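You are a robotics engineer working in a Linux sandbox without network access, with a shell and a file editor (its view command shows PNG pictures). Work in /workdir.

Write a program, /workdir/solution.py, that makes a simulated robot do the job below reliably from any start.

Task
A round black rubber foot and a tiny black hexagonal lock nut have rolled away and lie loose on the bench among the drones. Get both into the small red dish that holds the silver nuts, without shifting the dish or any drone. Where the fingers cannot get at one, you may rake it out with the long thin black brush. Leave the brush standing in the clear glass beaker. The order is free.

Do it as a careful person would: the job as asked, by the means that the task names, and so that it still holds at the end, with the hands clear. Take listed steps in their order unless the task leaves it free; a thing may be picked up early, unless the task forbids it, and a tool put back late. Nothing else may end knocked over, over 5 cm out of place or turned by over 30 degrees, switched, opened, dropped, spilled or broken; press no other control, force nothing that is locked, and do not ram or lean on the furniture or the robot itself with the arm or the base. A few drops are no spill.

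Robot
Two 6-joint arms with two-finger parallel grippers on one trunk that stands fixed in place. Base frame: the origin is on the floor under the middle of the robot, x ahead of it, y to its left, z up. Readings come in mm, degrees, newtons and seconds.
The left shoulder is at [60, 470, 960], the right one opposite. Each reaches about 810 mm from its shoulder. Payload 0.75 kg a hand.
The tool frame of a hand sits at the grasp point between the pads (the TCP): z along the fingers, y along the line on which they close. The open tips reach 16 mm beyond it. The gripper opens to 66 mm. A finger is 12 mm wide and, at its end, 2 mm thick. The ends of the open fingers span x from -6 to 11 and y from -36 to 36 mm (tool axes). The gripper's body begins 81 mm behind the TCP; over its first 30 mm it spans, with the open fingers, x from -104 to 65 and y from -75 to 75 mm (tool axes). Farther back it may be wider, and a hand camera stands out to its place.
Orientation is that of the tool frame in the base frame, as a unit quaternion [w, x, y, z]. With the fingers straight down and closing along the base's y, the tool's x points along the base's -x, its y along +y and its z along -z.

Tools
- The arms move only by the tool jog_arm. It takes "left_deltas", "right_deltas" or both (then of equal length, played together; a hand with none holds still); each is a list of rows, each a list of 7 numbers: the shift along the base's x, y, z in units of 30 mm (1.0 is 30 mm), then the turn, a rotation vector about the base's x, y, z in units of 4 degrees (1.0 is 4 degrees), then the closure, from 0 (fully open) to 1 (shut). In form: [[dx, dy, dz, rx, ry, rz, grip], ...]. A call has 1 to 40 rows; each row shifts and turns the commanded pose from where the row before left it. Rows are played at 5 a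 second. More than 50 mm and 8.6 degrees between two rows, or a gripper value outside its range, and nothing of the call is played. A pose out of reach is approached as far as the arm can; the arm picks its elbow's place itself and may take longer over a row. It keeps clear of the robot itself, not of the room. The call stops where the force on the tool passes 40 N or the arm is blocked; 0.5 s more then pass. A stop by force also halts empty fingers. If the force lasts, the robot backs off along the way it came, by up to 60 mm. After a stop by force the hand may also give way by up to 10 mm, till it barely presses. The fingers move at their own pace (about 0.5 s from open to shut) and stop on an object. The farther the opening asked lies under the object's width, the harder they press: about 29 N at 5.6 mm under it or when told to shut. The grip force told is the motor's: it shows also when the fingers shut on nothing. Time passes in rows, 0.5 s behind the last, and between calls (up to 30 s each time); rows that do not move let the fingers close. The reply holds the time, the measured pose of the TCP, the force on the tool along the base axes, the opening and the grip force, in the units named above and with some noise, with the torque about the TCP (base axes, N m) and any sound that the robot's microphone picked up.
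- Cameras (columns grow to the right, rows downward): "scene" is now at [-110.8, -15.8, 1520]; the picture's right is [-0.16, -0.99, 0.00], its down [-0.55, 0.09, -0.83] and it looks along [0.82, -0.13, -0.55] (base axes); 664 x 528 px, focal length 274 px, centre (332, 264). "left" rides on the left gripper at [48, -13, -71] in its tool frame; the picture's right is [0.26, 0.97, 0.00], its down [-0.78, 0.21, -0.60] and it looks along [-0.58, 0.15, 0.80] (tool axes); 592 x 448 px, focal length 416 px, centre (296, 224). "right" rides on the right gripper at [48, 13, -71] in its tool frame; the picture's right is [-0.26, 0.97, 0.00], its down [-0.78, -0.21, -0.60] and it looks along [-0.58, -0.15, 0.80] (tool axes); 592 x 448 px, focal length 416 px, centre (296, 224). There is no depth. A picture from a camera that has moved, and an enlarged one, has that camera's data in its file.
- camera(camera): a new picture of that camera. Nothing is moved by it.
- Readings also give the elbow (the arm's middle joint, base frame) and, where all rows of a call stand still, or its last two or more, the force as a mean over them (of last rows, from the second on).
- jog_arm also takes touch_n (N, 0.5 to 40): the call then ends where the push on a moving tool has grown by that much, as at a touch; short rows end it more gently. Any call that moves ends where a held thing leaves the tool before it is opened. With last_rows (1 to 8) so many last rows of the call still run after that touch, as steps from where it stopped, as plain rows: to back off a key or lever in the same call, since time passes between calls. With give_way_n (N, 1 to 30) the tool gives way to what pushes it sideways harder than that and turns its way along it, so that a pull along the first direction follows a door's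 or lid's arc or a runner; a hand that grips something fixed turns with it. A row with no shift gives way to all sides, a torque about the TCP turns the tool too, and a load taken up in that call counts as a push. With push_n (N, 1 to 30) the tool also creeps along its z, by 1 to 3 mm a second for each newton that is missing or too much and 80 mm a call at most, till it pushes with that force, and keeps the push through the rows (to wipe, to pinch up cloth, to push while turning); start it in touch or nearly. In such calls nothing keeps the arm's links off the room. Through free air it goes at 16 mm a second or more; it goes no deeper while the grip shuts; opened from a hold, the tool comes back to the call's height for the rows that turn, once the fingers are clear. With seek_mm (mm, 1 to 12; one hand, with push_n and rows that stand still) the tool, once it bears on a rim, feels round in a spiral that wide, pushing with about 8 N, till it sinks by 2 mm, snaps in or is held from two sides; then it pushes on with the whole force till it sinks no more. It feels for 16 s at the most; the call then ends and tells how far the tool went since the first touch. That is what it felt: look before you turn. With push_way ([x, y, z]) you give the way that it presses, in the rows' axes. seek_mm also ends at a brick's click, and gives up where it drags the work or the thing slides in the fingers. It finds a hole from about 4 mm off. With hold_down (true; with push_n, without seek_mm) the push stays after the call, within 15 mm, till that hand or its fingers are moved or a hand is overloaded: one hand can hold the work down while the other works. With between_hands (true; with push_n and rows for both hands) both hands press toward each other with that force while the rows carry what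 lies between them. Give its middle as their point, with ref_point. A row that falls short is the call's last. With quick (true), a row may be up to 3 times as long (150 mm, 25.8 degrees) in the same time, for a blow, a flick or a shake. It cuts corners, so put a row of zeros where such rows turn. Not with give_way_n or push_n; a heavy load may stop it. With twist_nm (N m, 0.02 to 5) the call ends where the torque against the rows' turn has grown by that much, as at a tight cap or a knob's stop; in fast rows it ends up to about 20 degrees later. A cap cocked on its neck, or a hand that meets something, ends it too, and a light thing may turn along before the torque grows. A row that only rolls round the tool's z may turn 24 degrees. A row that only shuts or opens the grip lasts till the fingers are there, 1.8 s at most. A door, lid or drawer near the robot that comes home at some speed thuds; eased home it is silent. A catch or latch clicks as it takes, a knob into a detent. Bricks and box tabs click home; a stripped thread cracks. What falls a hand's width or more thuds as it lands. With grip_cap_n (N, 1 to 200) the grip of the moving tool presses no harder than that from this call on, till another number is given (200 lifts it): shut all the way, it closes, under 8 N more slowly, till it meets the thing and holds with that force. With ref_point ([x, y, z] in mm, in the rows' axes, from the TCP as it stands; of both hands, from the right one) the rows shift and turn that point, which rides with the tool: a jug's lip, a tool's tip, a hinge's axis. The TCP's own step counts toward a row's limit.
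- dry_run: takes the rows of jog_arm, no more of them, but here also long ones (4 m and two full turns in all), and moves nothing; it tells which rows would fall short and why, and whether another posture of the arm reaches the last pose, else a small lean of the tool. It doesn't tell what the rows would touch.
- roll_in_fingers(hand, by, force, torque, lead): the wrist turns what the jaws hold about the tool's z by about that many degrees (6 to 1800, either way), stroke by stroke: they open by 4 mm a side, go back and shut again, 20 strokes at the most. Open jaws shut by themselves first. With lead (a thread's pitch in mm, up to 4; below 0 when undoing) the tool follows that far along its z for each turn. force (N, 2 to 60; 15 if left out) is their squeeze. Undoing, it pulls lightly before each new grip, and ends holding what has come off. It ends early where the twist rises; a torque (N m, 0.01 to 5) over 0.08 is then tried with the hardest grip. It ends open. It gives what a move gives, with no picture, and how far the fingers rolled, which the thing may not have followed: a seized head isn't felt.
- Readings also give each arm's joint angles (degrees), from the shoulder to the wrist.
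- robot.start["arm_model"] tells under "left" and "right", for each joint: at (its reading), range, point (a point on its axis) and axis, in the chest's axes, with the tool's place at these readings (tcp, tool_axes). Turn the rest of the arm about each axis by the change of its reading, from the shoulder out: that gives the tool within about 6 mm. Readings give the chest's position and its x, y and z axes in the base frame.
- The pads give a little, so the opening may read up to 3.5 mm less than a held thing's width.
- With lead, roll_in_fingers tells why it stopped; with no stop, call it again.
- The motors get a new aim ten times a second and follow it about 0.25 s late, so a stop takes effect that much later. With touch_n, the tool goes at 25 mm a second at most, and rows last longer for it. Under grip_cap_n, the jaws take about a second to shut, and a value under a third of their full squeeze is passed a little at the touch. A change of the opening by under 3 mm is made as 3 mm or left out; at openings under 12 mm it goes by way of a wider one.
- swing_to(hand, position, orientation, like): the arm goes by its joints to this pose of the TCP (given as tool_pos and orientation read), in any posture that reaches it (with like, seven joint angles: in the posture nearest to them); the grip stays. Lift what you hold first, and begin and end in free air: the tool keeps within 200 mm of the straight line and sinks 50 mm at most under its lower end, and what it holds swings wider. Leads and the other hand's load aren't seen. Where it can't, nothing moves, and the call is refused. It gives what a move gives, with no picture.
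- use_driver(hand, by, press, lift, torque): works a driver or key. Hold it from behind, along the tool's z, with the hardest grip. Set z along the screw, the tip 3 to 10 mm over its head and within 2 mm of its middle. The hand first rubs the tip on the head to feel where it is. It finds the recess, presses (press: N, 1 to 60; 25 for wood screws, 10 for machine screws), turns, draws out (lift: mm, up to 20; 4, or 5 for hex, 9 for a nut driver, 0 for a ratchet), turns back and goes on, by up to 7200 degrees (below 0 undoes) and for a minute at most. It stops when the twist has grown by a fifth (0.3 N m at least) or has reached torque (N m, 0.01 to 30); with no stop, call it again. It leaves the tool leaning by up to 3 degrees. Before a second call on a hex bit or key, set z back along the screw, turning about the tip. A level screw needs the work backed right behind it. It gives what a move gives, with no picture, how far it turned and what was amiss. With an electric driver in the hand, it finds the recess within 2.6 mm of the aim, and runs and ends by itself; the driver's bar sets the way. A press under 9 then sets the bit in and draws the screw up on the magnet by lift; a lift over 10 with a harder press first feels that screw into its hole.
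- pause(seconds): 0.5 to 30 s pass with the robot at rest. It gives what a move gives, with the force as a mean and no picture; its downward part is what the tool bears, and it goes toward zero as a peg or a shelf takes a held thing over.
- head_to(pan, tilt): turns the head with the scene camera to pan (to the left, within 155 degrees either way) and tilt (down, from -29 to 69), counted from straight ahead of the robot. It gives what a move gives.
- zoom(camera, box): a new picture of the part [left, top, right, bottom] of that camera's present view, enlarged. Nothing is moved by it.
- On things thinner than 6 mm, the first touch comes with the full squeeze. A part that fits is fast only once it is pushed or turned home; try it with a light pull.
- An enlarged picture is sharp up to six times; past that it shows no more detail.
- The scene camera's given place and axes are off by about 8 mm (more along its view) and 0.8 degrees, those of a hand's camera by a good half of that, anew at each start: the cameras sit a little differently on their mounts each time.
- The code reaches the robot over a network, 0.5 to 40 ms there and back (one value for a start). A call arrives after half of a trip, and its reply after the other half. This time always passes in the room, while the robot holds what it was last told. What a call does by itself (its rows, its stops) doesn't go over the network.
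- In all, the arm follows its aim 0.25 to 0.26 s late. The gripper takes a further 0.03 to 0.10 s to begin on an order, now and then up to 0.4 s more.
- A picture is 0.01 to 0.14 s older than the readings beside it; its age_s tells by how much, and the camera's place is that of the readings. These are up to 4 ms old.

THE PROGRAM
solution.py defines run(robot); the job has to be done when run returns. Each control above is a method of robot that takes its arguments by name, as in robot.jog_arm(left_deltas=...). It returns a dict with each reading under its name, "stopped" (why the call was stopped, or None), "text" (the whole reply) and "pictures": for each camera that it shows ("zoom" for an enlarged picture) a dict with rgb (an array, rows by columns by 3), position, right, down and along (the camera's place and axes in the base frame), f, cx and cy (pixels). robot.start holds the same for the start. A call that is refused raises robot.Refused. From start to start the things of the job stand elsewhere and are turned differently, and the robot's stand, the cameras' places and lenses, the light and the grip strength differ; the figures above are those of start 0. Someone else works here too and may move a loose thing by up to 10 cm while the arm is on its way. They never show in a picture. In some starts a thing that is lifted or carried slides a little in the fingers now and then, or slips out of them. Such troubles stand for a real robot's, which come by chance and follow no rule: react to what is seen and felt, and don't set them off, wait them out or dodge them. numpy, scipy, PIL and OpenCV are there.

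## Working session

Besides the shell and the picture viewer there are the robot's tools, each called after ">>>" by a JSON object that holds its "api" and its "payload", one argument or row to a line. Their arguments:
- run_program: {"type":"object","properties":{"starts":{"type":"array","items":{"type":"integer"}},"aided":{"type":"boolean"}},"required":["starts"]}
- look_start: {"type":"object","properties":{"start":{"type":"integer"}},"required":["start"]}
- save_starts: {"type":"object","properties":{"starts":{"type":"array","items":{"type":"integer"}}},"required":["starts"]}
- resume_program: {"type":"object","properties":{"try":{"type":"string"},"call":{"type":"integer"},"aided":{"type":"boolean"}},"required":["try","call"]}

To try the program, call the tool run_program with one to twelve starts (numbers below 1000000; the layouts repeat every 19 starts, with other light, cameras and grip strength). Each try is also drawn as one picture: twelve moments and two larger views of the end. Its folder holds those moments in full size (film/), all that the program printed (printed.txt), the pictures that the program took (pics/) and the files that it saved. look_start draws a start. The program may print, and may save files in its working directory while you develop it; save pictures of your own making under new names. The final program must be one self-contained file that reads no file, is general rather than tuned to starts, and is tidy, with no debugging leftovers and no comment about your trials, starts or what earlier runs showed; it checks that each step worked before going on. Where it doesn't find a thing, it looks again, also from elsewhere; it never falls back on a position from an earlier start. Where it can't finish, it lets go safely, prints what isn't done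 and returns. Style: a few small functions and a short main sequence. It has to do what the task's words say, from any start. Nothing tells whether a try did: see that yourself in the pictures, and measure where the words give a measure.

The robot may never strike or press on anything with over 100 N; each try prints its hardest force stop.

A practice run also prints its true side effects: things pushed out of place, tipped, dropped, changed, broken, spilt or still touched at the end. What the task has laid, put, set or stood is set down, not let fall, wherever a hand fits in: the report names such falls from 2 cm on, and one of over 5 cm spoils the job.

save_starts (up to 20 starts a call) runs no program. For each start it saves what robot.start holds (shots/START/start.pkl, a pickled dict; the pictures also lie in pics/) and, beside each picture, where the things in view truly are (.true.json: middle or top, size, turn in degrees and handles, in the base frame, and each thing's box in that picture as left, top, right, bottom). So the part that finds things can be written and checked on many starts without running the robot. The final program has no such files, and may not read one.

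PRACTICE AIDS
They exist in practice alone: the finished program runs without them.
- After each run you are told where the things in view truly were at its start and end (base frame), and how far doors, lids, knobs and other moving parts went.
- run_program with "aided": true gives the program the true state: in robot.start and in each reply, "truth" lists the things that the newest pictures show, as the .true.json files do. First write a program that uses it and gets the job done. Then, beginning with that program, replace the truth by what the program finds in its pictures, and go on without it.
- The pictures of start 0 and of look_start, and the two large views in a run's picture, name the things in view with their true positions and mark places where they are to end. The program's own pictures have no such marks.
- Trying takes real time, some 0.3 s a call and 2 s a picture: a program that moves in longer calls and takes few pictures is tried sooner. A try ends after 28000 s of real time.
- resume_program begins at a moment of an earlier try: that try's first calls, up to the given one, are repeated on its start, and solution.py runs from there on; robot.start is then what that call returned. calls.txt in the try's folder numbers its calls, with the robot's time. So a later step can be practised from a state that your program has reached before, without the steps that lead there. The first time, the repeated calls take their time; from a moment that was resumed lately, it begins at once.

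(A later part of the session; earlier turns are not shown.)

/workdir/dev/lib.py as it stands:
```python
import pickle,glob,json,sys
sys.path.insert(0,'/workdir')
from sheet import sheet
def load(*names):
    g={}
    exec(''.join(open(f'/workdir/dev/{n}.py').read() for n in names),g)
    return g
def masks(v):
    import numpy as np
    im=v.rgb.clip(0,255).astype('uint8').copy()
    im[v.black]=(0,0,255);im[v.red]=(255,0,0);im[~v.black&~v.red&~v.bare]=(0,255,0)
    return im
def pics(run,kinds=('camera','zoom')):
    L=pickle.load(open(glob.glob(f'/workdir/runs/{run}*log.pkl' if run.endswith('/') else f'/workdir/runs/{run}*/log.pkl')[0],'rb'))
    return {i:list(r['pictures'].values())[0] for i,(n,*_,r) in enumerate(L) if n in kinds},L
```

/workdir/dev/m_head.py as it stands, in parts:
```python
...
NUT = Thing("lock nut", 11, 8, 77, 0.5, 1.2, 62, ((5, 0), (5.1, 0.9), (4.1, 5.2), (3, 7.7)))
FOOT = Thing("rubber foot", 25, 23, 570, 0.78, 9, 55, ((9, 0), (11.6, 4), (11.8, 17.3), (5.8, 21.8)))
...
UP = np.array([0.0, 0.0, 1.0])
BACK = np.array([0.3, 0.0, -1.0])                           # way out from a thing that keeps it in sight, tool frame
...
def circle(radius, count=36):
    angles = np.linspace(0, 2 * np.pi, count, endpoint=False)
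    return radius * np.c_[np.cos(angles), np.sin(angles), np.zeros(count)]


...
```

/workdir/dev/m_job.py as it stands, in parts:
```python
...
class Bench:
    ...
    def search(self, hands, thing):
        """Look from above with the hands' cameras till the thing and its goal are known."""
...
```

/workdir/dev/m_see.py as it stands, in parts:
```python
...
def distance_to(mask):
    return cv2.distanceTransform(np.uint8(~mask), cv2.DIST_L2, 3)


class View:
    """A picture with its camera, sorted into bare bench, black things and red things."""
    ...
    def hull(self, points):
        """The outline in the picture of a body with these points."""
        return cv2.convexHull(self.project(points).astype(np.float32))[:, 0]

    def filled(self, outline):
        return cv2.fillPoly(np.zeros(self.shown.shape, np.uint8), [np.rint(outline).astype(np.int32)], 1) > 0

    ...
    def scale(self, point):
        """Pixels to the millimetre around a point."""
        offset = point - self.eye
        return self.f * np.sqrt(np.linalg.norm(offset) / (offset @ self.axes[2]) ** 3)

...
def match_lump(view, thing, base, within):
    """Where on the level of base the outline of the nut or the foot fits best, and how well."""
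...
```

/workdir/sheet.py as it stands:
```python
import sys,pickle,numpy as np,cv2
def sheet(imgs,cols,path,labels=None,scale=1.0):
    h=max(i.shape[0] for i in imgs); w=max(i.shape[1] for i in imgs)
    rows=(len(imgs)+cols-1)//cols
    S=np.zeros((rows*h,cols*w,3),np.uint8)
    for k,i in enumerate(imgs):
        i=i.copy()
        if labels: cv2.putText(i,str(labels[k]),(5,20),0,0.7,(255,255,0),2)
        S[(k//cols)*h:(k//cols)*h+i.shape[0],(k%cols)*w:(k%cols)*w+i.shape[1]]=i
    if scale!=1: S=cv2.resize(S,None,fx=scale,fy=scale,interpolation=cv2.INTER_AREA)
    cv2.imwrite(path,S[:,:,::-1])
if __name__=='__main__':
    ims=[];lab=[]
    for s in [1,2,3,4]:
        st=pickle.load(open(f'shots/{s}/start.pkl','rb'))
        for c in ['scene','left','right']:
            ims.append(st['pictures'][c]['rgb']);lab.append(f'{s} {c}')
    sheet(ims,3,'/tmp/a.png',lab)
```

>>> {"api": "run_program", "payload": {
  "starts": [19,20,21,22,23,24,25,26],
  "aided": true
}}

```text
start 19: the program ran to its end; ended at 259 s after 211 calls; force stops 0; side effects: none; picture: runs/023_start19/film.png
truly, at the start (base frame, mm): rubber foot middle [480.0, -165.0, 911.0], turned -97.0 degrees; nut dish middle [513.0, -24.0, 911.0], turned 171.0 degrees; lock nut middle [410.0, -263.0, 904.0], turned -70.0 degrees; flux brush middle [397.0, 102.0, 906.0], turned -90.0 degrees; lab beaker middle [582.0, 111.0, 947.0], turned -136.0 degrees; propeller nut middle [441.0, -225.0, 938.0], turned -90.0 degrees; long-range drone motor middle [441.0, -225.0, 920.0], turned to 0.0 degrees (shut 0.0, open 360.0); spare nut middle [487.0, -34.0, 906.0], turned -154.0 degrees; spare nut middle [494.0, -9.0, 906.0], turned 177.0 degrees; spare nut middle [510.0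, -41.0, 906.0], turned -140.0 degrees; spare nut middle [518.0, -6.0, 906.0], turned -166.0 degrees; spare nut middle [533.0, -43.0, 906.0], turned -174.0 degrees; spare nut middle [544.0, -12.0, 906.0], turned -170.0 degrees; screw-on propeller middle [373.0, -475.0, 1000.0], turned -90.0 degrees; cargo drone motor middle [379.0, -486.0, 987.0], turned to -0.0 degrees (shut 0.0, open 360.0); long-range drone middle [535.0, -355.0, 945.0], turned -94.0 degrees
truly, at the end (base frame, mm): rubber foot middle [526.0, -24.0, 913.0], turned -88.0 degrees; nut dish middle [513.0, -24.0, 911.0], turned 171.0 degrees; lock nut middle [503.0, -23.0, 906.0], turned -26.0 degrees; flux brush middle [593.0, 90.0, 971.0], turned 120.0 degrees; lab beaker middle [582.0, 111.0, 947.0], turned -136.0 degrees; cargo drone tracking ball middle [411.0, -543.0, 1076.0], turned 178.0 degrees; screw-on propeller middle [373.0, -475.0, 1000.0], turned -90.0 degrees; cargo drone motor middle [379.0, -486.0, 987.0], turned to -0.0 degrees (shut 0.0, open 360.0); propeller nut middle [412.0, -468.0, 938.0], turned -90.0 degrees; long-range drone motor middle [412.0, -468.0, 920.0], turned to 0.0 degrees (shut 0.0, open 360.0); cargo drone middle [489.0, -628.0, 1000.0], turned 178.0 degrees; propeller nut middle [441.0, -225.0, 938.0], turned -90.0 degrees; screw-on propeller middle [585.0, -482.0, 1000.0], turned -90.0 degrees; cargo drone motor middle [591.0, -493.0, 987.0], turned to -0.0 degrees (shut 0.0, open 360.0); long-range drone motor middle [441.0, -225.0, 920.0], turned to 0.0 degrees (shut 0.0, open 360.0); long-range drone middle [535.0, -355.0, 945.0], turned -94.0 degrees
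truly, parts that move: long-range drone motor turns from 0 (shut) to 360 (open) degrees: 0 at the start, 0 to 0 on the way, 0 at the end; cargo drone motor turns from 0 (shut) to 360 (open) degrees: -0 at the start, -0 to -0 on the way, -0 at the end; cargo drone motor turns from 0 (shut) to 360 (open) degrees: -0 at the start, -0 to -0 on the way, -0 at the end; long-range drone motor turns from 0 (shut) to 360 (open) degrees: 0 at the start, 0 to 0 on the way, 0 at the end; cargo drone motor turns from 0 (shut) to 360 (open) degrees: -0 at the start, -0 to -0 on the way, -0 at the end; long-range drone motor turns from 0 (shut) to 360 (open) degrees: 0 at the start, 0 to 0 on the way, 0 at the end; long-range drone motor turns from 0 (shut) to 360 (open) degrees: 0 at the start, 0 to 0 on the way, 0 at the end; cargo drone motor turns from 0 (shut) to 360 (open) degrees: -0 at the start, -0 to -0 on the way, -0 at the end

start 20: the program ran to its end; ended at 164 s after 135 calls; force stops 0; side effects: none; picture: runs/023_start20/film.png
truly, at the start (base frame, mm): rubber foot middle [453.0, -201.0, 911.0], turned 180.0 degrees; nut dish middle [494.0, -38.0, 911.0], turned -73.0 degrees; flux brush middle [397.0, 52.0, 906.0], turned -90.0 degrees; lab beaker middle [624.0, 220.0, 947.0], turned 159.0 degrees; propeller nut middle [441.0, -275.0, 938.0], turned -90.0 degrees; spare nut middle [476.0, -42.0, 906.0], turned -50.0 degrees; long-range drone motor middle [441.0, -275.0, 920.0], turned to 0.0 degrees (shut 0.0, open 360.0); spare nut middle [470.0, -16.0, 906.0], turned -54.0 degrees; spare nut middle [488.0, -62.0, 906.0], turned -67.0 degrees; spare nut middle [514.0, -57.0, 906.0], turned -38.0 degrees; spare nut middle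 [502.0, -12.0, 906.0], turned -58.0 degrees; spare nut middle [510.0, -34.0, 906.0], turned -24.0 degrees; calibration key middle [655.0, 563.0, 945.0], slid to -0.0 (shut 0.0, open 2.0)
truly, at the end (base frame, mm): rubber foot middle [490.0, -27.0, 913.0], turned -174.0 degrees; nut dish middle [494.0, -38.0, 911.0], turned -73.0 degrees; lock nut middle [497.0, -50.0, 906.0], turned 25.0 degrees; flux brush middle [630.0, 199.0, 971.0], turned 115.0 degrees; lab beaker middle [624.0, 220.0, 947.0], turned 159.0 degrees; cargo drone tracking ball middle [411.0, -609.0, 1109.0], turned 178.0 degrees; cargo drone tracking ball middle [411.0, -593.0, 1076.0], turned 178.0 degrees; screw-on propeller middle [373.0, -525.0, 1000.0], turned -90.0 degrees; cargo drone motor middle [379.0, -536.0, 987.0], turned to -0.0 degrees (shut 0.0, open 360.0); propeller nut middle [411.0, -518.0, 938.0], turned -90.0 degrees; long-range drone motor middle [411.0, -518.0, 920.0], turned to 0.0 degrees (shut 0.0, open 360.0); propeller nut middle [441.0, -275.0, 938.0], turned -90.0 degrees; long-range drone motor middle [441.0, -275.0, 920.0], turned to 0.0 degrees (shut 0.0, open 360.0); long-range drone middle [534.0, -405.0, 945.0], turned -94.0 degrees; screw-on propeller middle [585.0, -532.0, 1000.0], turned -90.0 degrees; cargo drone middle [489.0, -678.0, 1000.0], turned 178.0 degrees
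truly, parts that move: long-range drone motor turns from 0 (shut) to 360 (open) degrees: 0 at the start, 0 to 0 on the way, 0 at the end; calibration key slides from 0 (shut) to 2 (open) mm: -0 at the start, -0 to -0 on the way, -0 at the end; cargo drone motor turns from 0 (shut) to 360 (open) degrees: -0 at the start, -0 to -0 on the way, -0 at the end; long-range drone motor turns from 0 (shut) to 360 (open) degrees: 0 at the start, 0 to 0 on the way, 0 at the end; long-range drone motor turns from 0 (shut) to 360 (open) degrees: 0 at the start, 0 to 0 on the way, 0 at the end; cargo drone motor turns from 0 (shut) to 360 (open) degrees: -0 at the start, -0 to -0 on the way, -0 at the end; cargo drone motor turns from 0 (shut) to 360 (open) degrees: -0 at the start, -0 to -0 on the way, -0 at the end; long-range drone motor turns from 0 (shut) to 360 (open) degrees: 0 at the start, 0 to 0 on the way, 0 at the end

start 21: the program ran to its end; ended at 187 s after 154 calls; force stops 0; side effects: none; picture: runs/023_start21/film.png
truly, at the start (base frame, mm): rubber foot middle [389.0, -117.0, 911.0], turned -82.0 degrees; nut dish middle [480.0, -120.0, 911.0], turned -90.0 degrees; lock nut middle [360.0, -313.0, 904.0], turned -70.0 degrees; flux brush middle [347.0, 52.0, 906.0], turned -90.0 degrees; lab beaker middle [434.0, 258.0, 947.0], turned 36.0 degrees; propeller nut middle [391.0, -275.0, 938.0], turned -90.0 degrees; long-range drone motor middle [391.0, -275.0, 920.0], turned to 0.0 degrees (shut 0.0, open 360.0); spare nut middle [468.0, -141.0, 906.0], turned -84.0 degrees; spare nut middle [461.0, -118.0, 906.0], turned -67.0 degrees; spare nut middle [463.0, -92.0, 906.0], turned -71.0 degrees; spare nut middle [494.0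, -144.0, 906.0], turned -55.0 degrees; spare nut middle [497.0, -121.0, 906.0], turned -41.0 degrees; spare nut middle [496.0, -98.0, 906.0], turned -75.0 degrees; long-range drone middle [484.0, -405.0, 945.0], turned -94.0 degrees; propeller middle [531.0, -241.0, 904.0], turned 157.0 degrees; screw-on propeller middle [323.0, -525.0, 1000.0], turned -90.0 degrees
truly, at the end (base frame, mm): rubber foot middle [480.0, -112.0, 913.0], turned -145.0 degrees; nut dish middle [480.0, -120.0, 911.0], turned -90.0 degrees; lock nut middle [483.0, -143.0, 906.0], turned -4.0 degrees; flux brush middle [444.0, 236.0, 972.0], turned 123.0 degrees; lab beaker middle [434.0, 258.0, 947.0], turned 35.0 degrees; cargo drone tracking ball middle [361.0, -609.0, 1109.0], turned 178.0 degrees; cargo drone tracking ball middle [361.0, -593.0, 1076.0], turned 178.0 degrees; screw-on propeller middle [323.0, -525.0, 1000.0], turned -90.0 degrees; cargo drone motor middle [329.0, -536.0, 987.0], turned to -0.0 degrees (shut 0.0, open 360.0); propeller nut middle [361.0, -518.0, 938.0], turned -90.0 degrees; long-range drone motor middle [361.0, -518.0, 920.0], turned to 0.0 degrees (shut 0.0, open 360.0); propeller nut middle [391.0, -275.0, 938.0], turned -90.0 degrees; long-range drone motor middle [391.0, -275.0, 920.0], turned to 0.0 degrees (shut 0.0, open 360.0); long-range drone middle [484.0, -405.0, 945.0], turned -94.0 degrees; screw-on propeller middle [535.0, -532.0, 1000.0], turned -90.0 degrees; cargo drone motor middle [541.0, -543.0, 987.0], turned to -0.0 degrees (shut 0.0, open 360.0)
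truly, parts that move: long-range drone motor turns from 0 (shut) to 360 (open) degrees: 0 at the start, 0 to 0 on the way, 0 at the end; cargo drone motor turns from 0 (shut) to 360 (open) degrees: -0 at the start, -0 to -0 on the way, -0 at the end; long-range drone motor turns from 0 (shut) to 360 (open) degrees: 0 at the start, 0 to 0 on the way, 0 at the end; long-range drone motor turns from 0 (shut) to 360 (open) degrees: 0 at the start, 0 to 0 on the way, 0 at the end; cargo drone motor turns from 0 (shut) to 360 (open) degrees: -0 at the start, -0 to -0 on the way, -0 at the end; cargo drone motor turns from 0 (shut) to 360 (open) degrees: -0 at the start, -0 to -0 on the way, -0 at the end; long-range drone motor turns from 0 (shut) to 360 (open) degrees: 0 at the start, 0 to 0 on the way, 0 at the end; long-range drone motor turns from 0 (shut) to 360 (open) degrees: 0 at the start, 0 to 0 on the way, 0 at the end

start 22: the program ran to its end; ended at 242 s after 198 calls; force stops 0; side effects: none; picture: runs/023_start22/film.png
truly, at the start (base frame, mm): rubber foot middle [320.0, 4.0, 911.0], turned 52.0 degrees; nut dish middle [449.0, 69.0, 911.0], turned -46.0 degrees; flux brush middle [347.0, 152.0, 906.0], turned -90.0 degrees; lab beaker middle [434.0, 396.0, 947.0], turned -10.0 degrees; cargo drone tracking ball middle [362.0, -509.0, 1109.0], turned 178.0 degrees; cargo drone tracking ball middle [361.0, -493.0, 1076.0], turned 178.0 degrees; screw-on propeller middle [323.0, -425.0, 1000.0], turned -90.0 degrees; cargo drone motor middle [329.0, -436.0, 987.0], turned to -0.0 degrees (shut 0.0, open 360.0); propeller nut middle [362.0, -418.0, 938.0], turned -90.0 degrees; cargo drone middle [439.0, -578.0, 1000.0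], turned 178.0 degrees; long-range drone motor middle [362.0, -418.0, 920.0], turned to 0.0 degrees (shut 0.0, open 360.0); screw-on propeller middle [535.0, -432.0, 1000.0], turned -90.0 degrees; screw-on propeller middle [310.0, -720.0, 1000.0], turned -90.0 degrees; cargo drone motor middle [541.0, -443.0, 987.0], turned to -0.0 degrees (shut 0.0, open 360.0); cargo drone tracking ball middle [567.0, -536.0, 1000.0], turned 178.0 degrees; propeller nut middle [552.0, -436.0, 938.0], turned -90.0 degrees
truly, at the end (base frame, mm): rubber foot middle [445.0, 78.0, 913.0], turned 65.0 degrees; nut dish middle [449.0, 69.0, 911.0], turned -46.0 degrees; lock nut middle [465.0, 58.0, 906.0], turned 42.0 degrees; flux brush middle [451.0, 376.0, 973.0], turned 143.0 degrees; lab beaker middle [435.0, 396.0, 947.0], turned -10.0 degrees; cargo drone tracking ball middle [362.0, -509.0, 1109.0], turned 178.0 degrees; cargo drone tracking ball middle [361.0, -493.0, 1076.0], turned 178.0 degrees; screw-on propeller middle [323.0, -425.0, 1000.0], turned -90.0 degrees; cargo drone motor middle [329.0, -436.0, 987.0], turned to -0.0 degrees (shut 0.0, open 360.0); long-range drone motor middle [362.0, -418.0, 920.0], turned to 0.0 degrees (shut 0.0, open 360.0); cargo drone middle [439.0, -578.0, 1000.0], turned 178.0 degrees; screw-on propeller middle [535.0, -432.0, 1000.0], turned -90.0 degrees; screw-on propeller middle [310.0, -720.0, 1000.0], turned -90.0 degrees; cargo drone motor middle [541.0, -443.0, 987.0], turned to -0.0 degrees (shut 0.0, open 360.0); cargo drone motor middle [320.0, -713.0, 987.0], turned to -0.0 degrees (shut 0.0, open 360.0); cargo drone tracking ball middle [567.0, -536.0, 1000.0], turned 178.0 degrees
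truly, parts that move: cargo drone motor turns from 0 (shut) to 360 (open) degrees: -0 at the start, -0 to -0 on the way, -0 at the end; long-range drone motor turns from 0 (shut) to 360 (open) degrees: 0 at the start, 0 to 0 on the way, 0 at the end; cargo drone motor turns from 0 (shut) to 360 (open) degrees: -0 at the start, -0 to -0 on the way, -0 at the end; cargo drone motor turns from 0 (shut) to 360 (open) degrees: -0 at the start, -0 to -0 on the way, -0 at the end; long-range drone motor turns from 0 (shut) to 360 (open) degrees: 0 at the start, 0 to 0 on the way, 0 at the end; cargo drone motor turns from 0 (shut) to 360 (open) degrees: -0 at the start, -0 to -0 on the way, -0 at the end; long-range drone motor turns from 0 (shut) to 360 (open) degrees: 0 at the start, 0 to 0 on the way, 0 at the end; long-range drone motor turns from 0 (shut) to 360 (open) degrees: 0 at the start, 0 to 0 on the way, 0 at the end

start 23: the program ran to its end; ended at 268 s after 226 calls; force stops 0; side effects: none; picture: runs/023_start23/film.png
truly, at the start (base frame, mm): rubber foot middle [360.0, -198.0, 911.0], turned -88.0 degrees; nut dish middle [449.0, -89.0, 911.0], turned -87.0 degrees; lock nut middle [360.0, -313.0, 904.0], turned -70.0 degrees; flux brush middle [347.0, 52.0, 906.0], turned -90.0 degrees; lab beaker middle [544.0, 247.0, 947.0], turned 71.0 degrees; propeller nut middle [391.0, -275.0, 938.0], turned -90.0 degrees; long-range drone motor middle [391.0, -275.0, 920.0], turned to 0.0 degrees (shut 0.0, open 360.0); spare nut middle [438.0, -111.0, 906.0], turned -80.0 degrees; spare nut middle [464.0, -112.0, 906.0], turned -51.0 degrees; spare nut middle [431.0, -62.0, 906.0], turned -68.0 degrees; propeller middle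 [531.0, -241.0, 904.0], turned 157.0 degrees; long-range drone middle [484.0, -405.0, 945.0], turned -94.0 degrees; screw-on propeller middle [323.0, -525.0, 1000.0], turned -90.0 degrees; cargo drone motor middle [329.0, -536.0, 987.0], turned to -0.0 degrees (shut 0.0, open 360.0); propeller nut middle [590.0, -286.0, 938.0], turned -90.0 degrees; calibration key middle [605.0, 563.0, 945.0], slid to -0.0 (shut 0.0, open 2.0)
truly, at the end (base frame, mm): rubber foot middle [445.0, -79.0, 913.0], turned -133.0 degrees; nut dish middle [449.0, -89.0, 911.0], turned -87.0 degrees; lock nut middle [453.0, -113.0, 906.0], turned -19.0 degrees; flux brush middle [564.0, 235.0, 971.0], turned 148.0 degrees; lab beaker middle [544.0, 247.0, 947.0], turned 71.0 degrees; cargo drone tracking ball middle [361.0, -609.0, 1109.0], turned 178.0 degrees; cargo drone tracking ball middle [361.0, -593.0, 1076.0], turned 178.0 degrees; screw-on propeller middle [323.0, -525.0, 1000.0], turned -90.0 degrees; cargo drone motor middle [329.0, -536.0, 987.0], turned to -0.0 degrees (shut 0.0, open 360.0); propeller nut middle [361.0, -518.0, 938.0], turned -90.0 degrees; long-range drone motor middle [361.0, -518.0, 920.0], turned to 0.0 degrees (shut 0.0, open 360.0); propeller nut middle [391.0, -275.0, 938.0], turned -90.0 degrees; long-range drone motor middle [391.0, -275.0, 920.0], turned to 0.0 degrees (shut 0.0, open 360.0); screw-on propeller middle [535.0, -532.0, 1000.0], turned -90.0 degrees; long-range drone middle [484.0, -405.0, 945.0], turned -94.0 degrees; cargo drone motor middle [541.0, -543.0, 987.0], turned to -0.0 degrees (shut 0.0, open 360.0)
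truly, parts that move: long-range drone motor turns from 0 (shut) to 360 (open) degrees: 0 at the start, 0 to 0 on the way, 0 at the end; cargo drone motor turns from 0 (shut) to 360 (open) degrees: -0 at the start, -0 to -0 on the way, -0 at the end; calibration key slides from 0 (shut) to 2 (open) mm: -0 at the start, -0 to -0 on the way, -0 at the end; long-range drone motor turns from 0 (shut) to 360 (open) degrees: 0 at the start, 0 to 0 on the way, 0 at the end; long-range drone motor turns from 0 (shut) to 360 (open) degrees: 0 at the start, 0 to 0 on the way, 0 at the end; cargo drone motor turns from 0 (shut) to 360 (open) degrees: -0 at the start, -0 to -0 on the way, -0 at the end; long-range drone motor turns from 0 (shut) to 360 (open) degrees: 0 at the start, 0 to 0 on the way, 0 at the end; cargo drone motor turns from 0 (shut) to 360 (open) degrees: -0 at the start, -0 to -0 on the way, -0 at the end

start 24: the program ran to its end; ended at 266 s after 215 calls; force stops 1, the hardest at 42 N; side effects: cruiser nut1 was pushed out of place; picture: runs/023_start24/film.png
truly, at the start (base frame, mm): rubber foot middle [383.0, -51.0, 911.0], turned -35.0 degrees; nut dish middle [494.0, 27.0, 911.0], turned -55.0 degrees; flux brush middle [397.0, 152.0, 906.0], turned -90.0 degrees; lab beaker middle [604.0, 274.0, 947.0], turned 91.0 degrees; cargo drone tracking ball middle [412.0, -509.0, 1109.0], turned 178.0 degrees; cargo drone tracking ball middle [411.0, -493.0, 1076.0], turned 178.0 degrees; screw-on propeller middle [373.0, -425.0, 1000.0], turned -90.0 degrees; cargo drone motor middle [379.0, -436.0, 987.0], turned to -0.0 degrees (shut 0.0, open 360.0); long-range drone motor middle [412.0, -418.0, 920.0], turned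 to 0.0 degrees (shut 0.0, open 360.0); cargo drone middle [489.0, -578.0, 1000.0], turned 178.0 degrees; screw-on propeller middle [360.0, -720.0, 1000.0], turned -90.0 degrees; cargo drone motor middle [370.0, -713.0, 987.0], turned to -0.0 degrees (shut 0.0, open 360.0); screw-on propeller middle [585.0, -432.0, 1000.0], turned -90.0 degrees; cargo drone motor middle [591.0, -443.0, 987.0], turned to -0.0 degrees (shut 0.0, open 360.0); spare nut middle [464.0, 41.0, 906.0], turned -36.0 degrees; cargo drone tracking ball middle [617.0, -536.0, 1000.0], turned 178.0 degrees
truly, at the end (base frame, mm): rubber foot middle [493.0, 31.0, 913.0], turned -43.0 degrees; nut dish middle [494.0, 27.0, 911.0], turned -55.0 degrees; lock nut middle [512.0, 7.0, 906.0], turned -90.0 degrees; flux brush middle [606.0, 257.0, 977.0], turned 125.0 degrees; lab beaker middle [604.0, 274.0, 947.0], turned 91.0 degrees; cargo drone tracking ball middle [412.0, -509.0, 1109.0], turned 178.0 degrees; cargo drone tracking ball middle [411.0, -493.0, 1076.0], turned 178.0 degrees; screw-on propeller middle [373.0, -425.0, 1000.0], turned -90.0 degrees; cargo drone motor middle [379.0, -436.0, 987.0], turned to -0.0 degrees (shut 0.0, open 360.0); propeller nut middle [408.0, -413.0, 938.0], turned -92.0 degrees; long-range drone motor middle [408.0, -413.0, 920.0], turned to 0.0 degrees (shut 0.0, open 360.0); cargo drone middle [489.0, -578.0, 1000.0], turned 178.0 degrees; screw-on propeller middle [360.0, -720.0, 1000.0], turned -90.0 degrees; cargo drone motor middle [370.0, -713.0, 987.0], turned to -0.0 degrees (shut 0.0, open 360.0); screw-on propeller middle [585.0, -432.0, 1000.0], turned -90.0 degrees; cargo drone motor middle [591.0, -443.0, 987.0], turned to -0.0 degrees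 (shut 0.0, open 360.0)
truly, parts that move: cargo drone motor turns from 0 (shut) to 360 (open) degrees: -0 at the start, -0 to -0 on the way, -0 at the end; long-range drone motor turns from 0 (shut) to 360 (open) degrees: 0 at the start, 0 to 52.4 on the way, 0 at the end; cargo drone motor turns from 0 (shut) to 360 (open) degrees: -0 at the start, -0 to -0 on the way, -0 at the end; cargo drone motor turns from 0 (shut) to 360 (open) degrees: -0 at the start, -0 to -0 on the way, -0 at the end; long-range drone motor turns from 0 (shut) to 360 (open) degrees: 0 at the start, 0 to 0 on the way, 0 at the end; cargo drone motor turns from 0 (shut) to 360 (open) degrees: -0 at the start, -0 to -0 on the way, -0 at the end; long-range drone motor turns from 0 (shut) to 360 (open) degrees: 0 at the start, 0 to 0 on the way, 0 at the end; long-range drone motor turns from 0 (shut) to 360 (open) degrees: 0 at the start, 0 to 0 on the way, 0 at the end

start 25: the program ran to its end; ended at 179 s after 145 calls; force stops 0; side effects: none; picture: runs/023_start25/film.png
truly, at the start (base frame, mm): rubber foot middle [481.0, -56.0, 911.0], turned 44.0 degrees; nut dish middle [436.0, 61.0, 911.0], turned 11.0 degrees; lock nut middle [360.0, -263.0, 904.0], turned -70.0 degrees; flux brush middle [347.0, 102.0, 906.0], turned -90.0 degrees; lab beaker middle [517.0, 209.0, 947.0], turned 94.0 degrees; cargo drone tracking ball middle [362.0, -559.0, 1109.0], turned 178.0 degrees; cargo drone tracking ball middle [361.0, -543.0, 1076.0], turned 178.0 degrees; screw-on propeller middle [323.0, -475.0, 1000.0], turned -90.0 degrees; cargo drone motor middle [329.0, -486.0, 987.0], turned to -0.0 degrees (shut 0.0, open 360.0); propeller nut middle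 [362.0, -468.0, 938.0], turned -90.0 degrees; long-range drone motor middle [362.0, -468.0, 920.0], turned to 0.0 degrees (shut 0.0, open 360.0); cargo drone middle [439.0, -628.0, 1000.0], turned 178.0 degrees; screw-on propeller middle [535.0, -482.0, 1000.0], turned -90.0 degrees; cargo drone motor middle [541.0, -493.0, 987.0], turned to -0.0 degrees (shut 0.0, open 360.0); spare nut middle [411.0, 72.0, 906.0], turned 26.0 degrees; long-range drone middle [485.0, -355.0, 945.0], turned -94.0 degrees
truly, at the end (base frame, mm): rubber foot middle [426.0, 56.0, 913.0], turned 48.0 degrees; nut dish middle [436.0, 61.0, 911.0], turned 11.0 degrees; lock nut middle [448.0, 65.0, 906.0], turned 21.0 degrees; flux brush middle [527.0, 189.0, 971.0], turned 117.0 degrees; lab beaker middle [517.0, 209.0, 947.0], turned 94.0 degrees; cargo drone tracking ball middle [362.0, -559.0, 1109.0], turned 178.0 degrees; cargo drone tracking ball middle [361.0, -543.0, 1076.0], turned 178.0 degrees; screw-on propeller middle [323.0, -475.0, 1000.0], turned -90.0 degrees; cargo drone motor middle [329.0, -486.0, 987.0], turned to -0.0 degrees (shut 0.0, open 360.0); propeller nut middle [362.0, -468.0, 938.0], turned -90.0 degrees; long-range drone motor middle [362.0, -468.0, 920.0], turned to 0.0 degrees (shut 0.0, open 360.0); cargo drone middle [439.0, -628.0, 1000.0], turned 178.0 degrees; screw-on propeller middle [535.0, -482.0, 1000.0], turned -90.0 degrees; cargo drone motor middle [541.0, -493.0, 987.0], turned to -0.0 degrees (shut 0.0, open 360.0); propeller nut middle [391.0, -225.0, 938.0], turned -90.0 degrees; long-range drone middle [485.0, -355.0, 945.0], turned -94.0 degrees
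truly, parts that move: cargo drone motor turns from 0 (shut) to 360 (open) degrees: -0 at the start, -0 to -0 on the way, -0 at the end; long-range drone motor turns from 0 (shut) to 360 (open) degrees: 0 at the start, 0 to 0 on the way, 0 at the end; cargo drone motor turns from 0 (shut) to 360 (open) degrees: -0 at the start, -0 to -0 on the way, -0 at the end; long-range drone motor turns from 0 (shut) to 360 (open) degrees: 0 at the start, 0 to 0 on the way, 0 at the end; long-range drone motor turns from 0 (shut) to 360 (open) degrees: 0 at the start, 0 to 0 on the way, 0 at the end; cargo drone motor turns from 0 (shut) to 360 (open) degrees: -0 at the start, -0 to -0 on the way, -0 at the end; long-range drone motor turns from 0 (shut) to 360 (open) degrees: 0 at the start, 0 to 0 on the way, 0 at the end; box clasp turns from 0 (shut) to 120 (open) degrees: 0 at the start, 0 to 0 on the way, 0 at the end

start 26: the program ran to its end; ended at 175 s after 144 calls; force stops 0; side effects: none; picture: runs/023_start26/film.png
truly, at the start (base frame, mm): rubber foot middle [377.0, -143.0, 911.0], turned 45.0 degrees; nut dish middle [516.0, -59.0, 911.0], turned 107.0 degrees; lock nut middle [410.0, -313.0, 904.0], turned -70.0 degrees; flux brush middle [397.0, 52.0, 906.0], turned -90.0 degrees; lab beaker middle [606.0, 271.0, 947.0], turned 144.0 degrees; propeller nut middle [441.0, -275.0, 938.0], turned -90.0 degrees; long-range drone motor middle [441.0, -275.0, 920.0], turned to 0.0 degrees (shut 0.0, open 360.0); spare nut middle [499.0, -63.0, 906.0], turned 156.0 degrees; spare nut middle [507.0, -85.0, 906.0], turned 122.0 degrees; spare nut middle [496.0, -40.0, 906.0], turned 142.0 degrees; spare nut middle [522.0, -35.0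, 906.0], turned 113.0 degrees; spare nut middle [540.0, -82.0, 906.0], turned 126.0 degrees; spare nut middle [534.0, -55.0, 906.0], turned 130.0 degrees; screw-on propeller middle [373.0, -525.0, 1000.0], turned -90.0 degrees; propeller middle [581.0, -241.0, 904.0], turned 157.0 degrees
truly, at the end (base frame, mm): rubber foot middle [519.0, -70.0, 913.0], turned 40.0 degrees; nut dish middle [516.0, -59.0, 911.0], turned 107.0 degrees; lock nut middle [515.0, -50.0, 906.0], turned 32.0 degrees; flux brush middle [614.0, 249.0, 972.0], turned 127.0 degrees; lab beaker middle [606.0, 271.0, 947.0], turned 144.0 degrees; cargo drone tracking ball middle [411.0, -609.0, 1109.0], turned 178.0 degrees; screw-on propeller middle [373.0, -525.0, 1000.0], turned -90.0 degrees; cargo drone motor middle [379.0, -536.0, 987.0], turned to -0.0 degrees (shut 0.0, open 360.0); propeller nut middle [411.0, -518.0, 938.0], turned -90.0 degrees; long-range drone motor middle [411.0, -518.0, 920.0], turned to 0.0 degrees (shut 0.0, open 360.0); propeller nut middle [441.0, -275.0, 938.0], turned -90.0 degrees; long-range drone motor middle [441.0, -275.0, 920.0], turned to 0.0 degrees (shut 0.0, open 360.0); long-range drone middle [534.0, -405.0, 945.0], turned -94.0 degrees; screw-on propeller middle [585.0, -532.0, 1000.0], turned -90.0 degrees; cargo drone middle [489.0, -678.0, 1000.0], turned 178.0 degrees; cargo drone motor middle [591.0, -543.0, 987.0], turned to -0.0 degrees (shut 0.0, open 360.0)
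truly, parts that move: long-range drone motor turns from 0 (shut) to 360 (open) degrees: 0 at the start, 0 to 0 on the way, 0 at the end; cargo drone motor turns from 0 (shut) to 360 (open) degrees: -0 at the start, -0 to -0 on the way, -0 at the end; long-range drone motor turns from 0 (shut) to 360 (open) degrees: 0 at the start, 0 to 0 on the way, 0 at the end; long-range drone motor turns from 0 (shut) to 360 (open) degrees: 0 at the start, 0 to 0 on the way, 0 at the end; cargo drone motor turns from 0 (shut) to 360 (open) degrees: -0 at the start, -0 to -0 on the way, -0 at the end; cargo drone motor turns from 0 (shut) to 360 (open) degrees: -0 at the start, -0 to -0 on the way, -0 at the end; long-range drone motor turns from 0 (shut) to 360 (open) degrees: 0 at the start, 0 to 0 on the way, 0 at the end; box clasp turns from 0 (shut) to 120 (open) degrees: 0 at the start, 0 to 0 on the way, 0 at the end
```

```bash
cd /workdir; grep -v "contents" runs/023_start24/dev.txt | head -42 | cut -c1-175; for s in 19 22 23; do echo == $s; grep -E "Trouble|plan|done" runs/023_start$s/dev.txt | cut -c1-110; done
```

```text
[10 8] bench scene beaker [615. 250. 995.] dish (([502.1,  -1.6]), 276) sights [[[416.0, -245.0]], [[390.0, -79.0]], [[396.0, 175.0]]] placed ['s']
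[10 8] plan lock nut 20.6 right tilt 20 swing -70 elbow 102
[13 14] mount [ 44.4  15.8 -69.5]
[13 14] track [0. 0. 0.] 76
[13 14] locate lock nut [ 4.5 32.3  0. ] ('true', [410.0, -213.0, 904.0], 0, ([10.5,  0.4, -4. ]))
[15 17] mount [ 44.4  15.8 -69.5]
[15 17] track [16.  12.5  0. ] 38
Trouble: stopped in row 2 (right hand): the force on the tool passed its limit at 42 N (the readings are from after the stop); the commanded pose is now the measured one
[32 33] bench scene beaker [615. 250. 995.] dish (([502.2,  -1.7]), 279) sights [[[381.0, -200.0]], [[390.0, -79.0]], [[396.0, 175.0]]] placed ['s']
[32 33] plan lock nut 7.5 right tilt 20 swing 0 elbow 114
[35 38] mount [ 44.4  15.8 -69.5]
[35 38] track [0. 0. 0.] 83
[35 38] locate lock nut [-4.5 24.1  0. ] ('true', [376.0, -169.0, 904.0], 0, ([ 0.7, -6.9, -4. ]))
[37 42] mount [ 44.4  15.8 -69.5]
[37 42] track [-1.  6.  0.] 75
[46 52] touch 900.7 [-3.1, -3.7, 6.2] 
[47 52] mount [ 44.4  15.8 -69.5]
[47 52] track [-1.   1.5  0. ] 66
[54 59] mount [ 44.4  15.8 -69.5]
[54 59] track [0.  0.5 0. ] 74
[54 59] centred 900.7 [-0.6  0.3  0.3]
[57 65] lifted lock nut 8.2 base [ 4.   0.  16.3] shift [-7.  31.7  0.7]
[57 65] spot [-23.  -2.   0.] -4.8 right tilt 35 swing -15 elbow 63
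[59 68] dish [-4.9 -0.6 -0.9] twist [-2.2 -0.6  4.2] seen 183 ('true', [494.0, 27.0, 911.0], 0, ([ -3.7,   2.5, -11.2]))
[61 69] dish [-5.1  1.6 -2.6] twist [-2.7 -1.6  4.6] seen 179 ('true', [494.0, 27.0, 911.0], 0, ([ -5.2,   3.1, -11.9]))
[66 75] letting go lock nut 8.2 ('err', ([-4. ,  0.1]), 'z', 903.0, 'tilt', 14, 'dish', [494.0, 27.0])
[68 78] left lock nut ('err', ([-3.7, -1.3]), 'z', 902.0, 'tilt', 0, 'dish', [494.0, 27.0])
[76 85] bench scene beaker [615. 250. 995.] dish (([502.1,  -1.6]), 279) sights [[], [[390.0, -79.0]], [[396.0, 175.0]]] placed ['l', 's']
[76 85] plan rubber foot 10.8 right tilt 30 swing 0 elbow 101
[79 90] mount [ 44.4  15.8 -69.5]
[79 90] track [0. 0. 0.] 99
[79 90] locate rubber foot [-8.2 25.2  0. ] ('true', [383.0, -51.0, 911.0], 0, ([ -1.3,  -3.1, -11. ]))
[81 94] mount [ 44.4  15.8 -69.5]
[81 94] track [-1.5  5.   0. ] 96
[91 105] touch 900.5 [0.4, 1.2, 10.3] 
[92 105] mount [ 44.4  15.8 -69.5]
[92 105] track [-1.5  0.5  0. ] 98
[98 111] mount [ 44.4  15.8 -69.5]
[98 111] track [1.  0.5 0. ] 97
[98 111] centred 900.5 [ 0. -1. -3.]
[101 117] lifted rubber foot 19.9 base [10.8 -0.  27.5] shift [-10.6  30.8   0.5]
[101 117] spot [ 9. -1.  0.] -7.1 right tilt 36 swing -5 elbow 66
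== 19
[10 9] plan lock nut 20.9 right tilt 25 swing -70 elbow 106
Trouble: stopped in row 11 (right hand): the held thing left the tool; the commanded pose is now the measured 
[45 54] plan lock nut 9.1 right tilt 20 swing -40 elbow 85
Trouble: stopped in row 4 (right hand): the held thing left the tool; the commanded pose is now the measured o
[79 94] plan lock nut 9.6 right tilt 20 swing -50 elbow 82
[122 146] plan rubber foot 10.4 right tilt 30 swing 0 elbow 97
[166 198] plan brush 0.5 left tilt 30 swing -48 elbow 103 inward -44
All done.
== 22
[10 7] plan lock nut 24.8 right tilt 30 swing -70 elbow 107
Trouble: stopped in row 3 (right hand): the held thing left the tool; the commanded pose is now the measured o
[43 46] plan lock nut 34.8 right tilt 25 swing -90 elbow 98
[85 100] plan rubber foot 3.3 left tilt 10 swing 0 elbow 71
[127 150] plan brush 1.0 left tilt 30 swing -49 elbow 118 inward -31
Trouble: the brush is not where it was seen
[150 179] plan brush 1.5 left tilt 25 swing -49 elbow 120 inward -21
All done.
== 23
[10 7] plan lock nut 17.4 right tilt 0 swing -90 elbow 114
Trouble: the lock nut is no longer before the fingers
[23 23] plan lock nut 9.9 right tilt 0 swing -90 elbow 106
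[66 75] plan rubber foot 1.7 right tilt 5 swing 0 elbow 103
[111 127] plan brush 1.0 left tilt 30 swing -38 elbow 103 inward -46
Trouble: the brush is not where it was seen
[129 151] plan brush 7.4 left tilt 29 swing -47 elbow 90 inward -26
Trouble: the brush is not where it was seen
Trouble: the brush or its goal is nowhere in sight
[175 203] plan brush 1.0 left tilt 30 swing -38 elbow 103 inward -46
All done.
```

```bash
cd /workdir; cat > dev/t12.py <<'E'
import re,glob,sys,numpy as np
res={}
for f in sorted(glob.glob('/workdir/runs/0*/dev.txt')):
    if int(f.split('/')[3][:3])<int(sys.argv[1]): continue
    for l in open(f):
        if m:=re.search(r'plan (lock|rubber|brush)',l): t=m[1];n=0
        if m:=re.search(r'track \[(.*)\] (\d+)',l):
            res.setdefault((t,min(n,2)),[]).append((int(m[2]),np.linalg.norm(np.array(m[1].split(),float)),f.split('/')[3]));n+=1
for k,v in sorted(res.items()): print(k,len(v),'low',[(a,c[4:]) for a,b,c in sorted(v)[:5]],'far',np.round(sorted([b for a,b,c in v])[-5:],1))
E
python dev/t12.py 21; grep -A7 "plan brush" runs/023_start2[23]/dev.txt | grep -v "contents\|mount" | cut -c18-190 | head -24
```

```text
('lock', 0) 24 low [(68, 'start17'), (69, 'start23'), (74, 'start21'), (75, 'start6'), (75, 'start16')] far [0. 0. 0. 0. 0.]
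('lock', 1) 22 low [(38, 'start24'), (62, 'start23'), (62, 'start17'), (70, 'start25'), (71, 'start6')] far [ 6.1  6.8  7.4  9.3 20.3]
('lock', 2) 43 low [(52, 'start17'), (53, 'start17'), (59, 'start23'), (64, 'start23'), (65, 'start21')] far [2.7 3.4 4.  4.7 5.6]
('rubber', 0) 22 low [(89, 'start13'), (91, 'start16'), (91, 'start18'), (92, 'start20'), (93, 'start17')] far [0.  0.  0.  0.  0.5]
('rubber', 1) 21 low [(76, 'start18'), (88, 'start13'), (91, 'start22'), (92, 'start19'), (92, 'start20')] far [5.2 6.4 6.4 7.2 8.1]
('rubber', 2) 39 low [(78, 'start12'), (82, 'start18'), (84, 'start18'), (84, 'start12'), (84, 'start25')] far [3.6 3.9 3.9 3.9 8.1]
dev.txt:[127 150] plan brush 1.0 left tilt 30 swing -49 elbow 118 inward -31
dev.txt-[130 156] locate brush [-9.1 12.2  0. ] ('true', [347.0, 152.0, 906.0], 90, ([-3.4, 60.3, -6. ]))
dev.txt-Trouble: the brush is not where it was seen
dev.txt-[140 166] bench scene beaker [448. 393. 995.] dish (([460.,  71.]), 280) sights [[], [], []] placed ['s', 'r', 'l']

dev.txt:[150 179] plan brush 1.5 left tilt 25 swing -49 elbow 120 inward -21
dev.txt-[153 184] locate brush [-2.2 -8.6  0. ] ('true', [347.0, 152.0, 906.0], 90, ([-3.9, 60.6, -6. ]))
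dev.txt-[155 187] locate brush [-7.5 -8.   0. ] ('true', [347.0, 152.0, 906.0], 90, ([-11.4,  52.6,  -6. ]))
dev.txt-[168 200] touch 896.5 [0.4, 3.6, 9.4] 
dev.txt-[172 205] centred 896.5 [-0.4  0.7 -0.4]
dev.txt-[174 210] lifted brush 5.8 base [24.9  0.   9.1] shift [ -9.4 -20.2  -3.5]

dev.txt:[111 127] plan brush 1.0 left tilt 30 swing -38 elbow 103 inward -46
dev.txt-[114 132] locate brush [-3.6 13.5  0. ] ('true', [347.0, 52.0, 906.0], 90, ([ 0.8, 51.2, -6. ]))
dev.txt-Trouble: the brush is not where it was seen
dev.txt-[124 142] bench scene beaker [551. 233. 995.] dish (([460.3, -98.8]), 321) sights [[], [], []] placed ['l', 'r', 's']

dev.txt:[129 151] plan brush 7.4 left tilt 29 swing -47 elbow 90 inward -26
dev.txt-[132 156] locate brush [-6.   5.9  0. ] ('true', [347.0, 52.0, 906.0], 90, ([ 0.2, 52.7, -6. ]))
dev.txt-Trouble: the brush is not where it was seen
dev.txt-[142 165] bench scene beaker [551. 233. 995.] dish (([460.3, -98.9]), 324) sights [[[696.0, 260.0]], [], []] placed ['l', 'r', 's']

dev.txt:[175 203] plan brush 1.0 left tilt 30 swing -38 elbow 103 inward -46
dev.txt-[178 209] locate brush [-2.8 13.7  0. ] ('true', [347.0, 52.0, 906.0], 90, ([ 1.7, 51.5, -6. ]))
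```

```bash
cd /workdir/dev; cat > /tmp/s.py <<'E'
import sys;sys.path.insert(0,'/workdir/dev')
from lib import *
globals().update(load('m_head','m_see'))
ims=[]
for run,k in (('023_start22/',132),('023_start23/',116),('023_start23/',134),('023_start24/',15)):
    P,L=pics(run);ims+=[P[k]['rgb'],masks(View(P[k]))]
sheet(ims,4,'/tmp/a.png',None,0.65)
E
python /tmp/s.py
```

```text
(no output)
```

View /tmp/a.png

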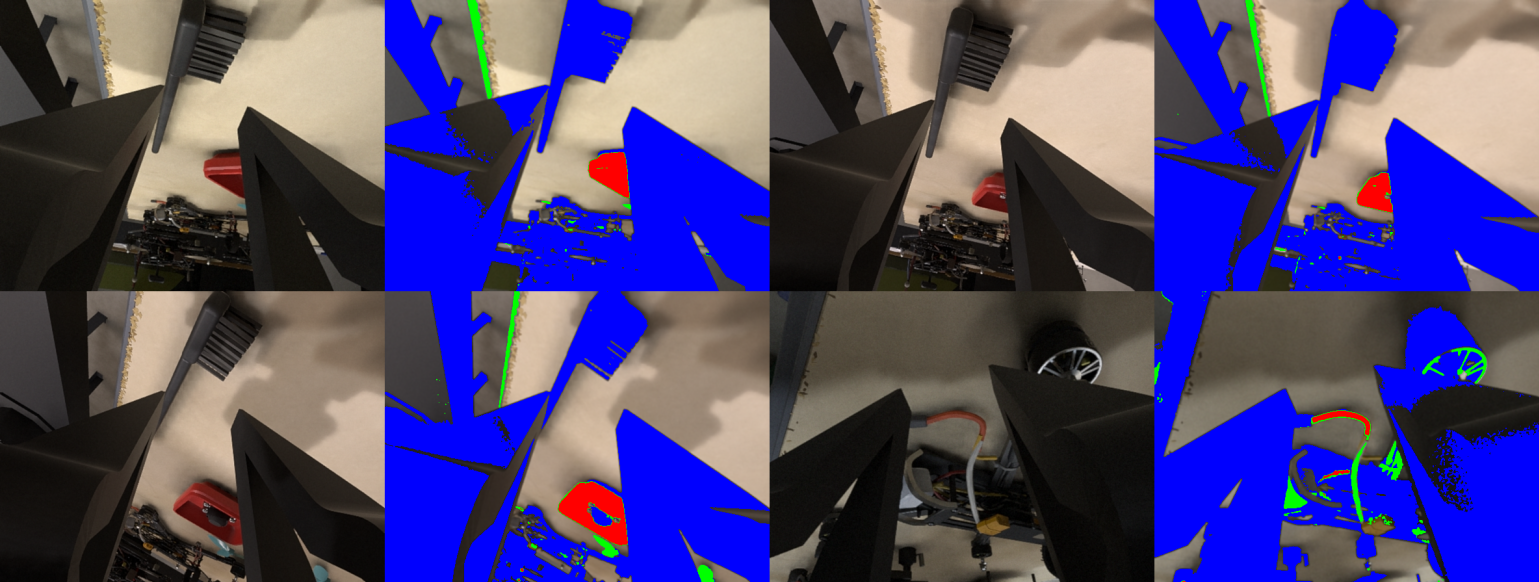

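```bash
cd /workdir/dev; cat > t13.py <<'E'
# tracker scores with the thing painted out
from lib import *
G=load('m_head','m_see','m_arm','m_job');globals().update(G)
import re
res={}
for f in sorted(glob.glob('/workdir/runs/02[123]*/dev.txt')):
    run=f.split('/')[3];P,L=pics(run+'/');t=None
    for l in open(f):
        if m:=re.search(r'plan (lock|rubber|brush)',l): t={'lock':NUT,'rubber':FOOT}.get(m[1]);n=0;side=re.search('left|right',l)[0];place=None
        if m:=re.search(r'mount \[(.*)\]',l): mt=np.array(m[1].split(),float)
        if t and (m:=re.search(r'\[(\d+) \d+\] track \[(.*)\] (\d+)',l)):
            k=int(m[1]);n+=1
            if n==1 or int(m[3])<45: continue
            r=[e[2] for e in L[:k] if 'clock' in e[2]][-1];R=Rotation.from_quat(r[side+'_orientation'],scalar_first=True).as_matrix();pos=np.array(r[side+'_tool_pos'])
            v=View(P[k]);v.eye=pos+R@mt
            g=pos+R@[2.5,0,14]-(45*R@BACK if n==2 else 0);g[2]=901
            b,s=match_lump(v,t,g,16)
            hole=distance_to(v.filled(v.hull(np.vstack([circle(rr)+b+z*UP for rr,z in t.rings]))))<2*v.scale(b)
            im=P[k]['rgb'].copy();ring=(distance_to(hole)<6)&~hole;im[hole]=np.percentile(im[ring],60,axis=0)
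            w=View(dict(P[k],rgb=im));w.eye=v.eye
            res.setdefault((t.name,min(n,3)),[]).append((round(100*s),round(100*match_lump(w,t,g,13)[1])))
for k,v in res.items(): print(k,'true',sorted(a for a,b in v)[:5],'false',sorted(b for a,b in v)[-10:])
E
python t13.py
```

```text
('lock nut', 2) true [60, 64, 72, 72, 74] false [10, 10, 10, 10, 10, 11, 11, 11, 12, 16]
('lock nut', 3) true [51, 53, 59, 64, 66] false [32, 32, 33, 33, 34, 34, 35, 35, 37, 38]
('rubber foot', 2) true [81, 89, 91, 92, 92] false [10, 10, 10, 12, 12, 12, 13, 14, 19, 20]
('rubber foot', 3) true [66, 69, 75, 82, 84] false [22, 22, 22, 22, 23, 23, 24, 25, 25, 26]
```

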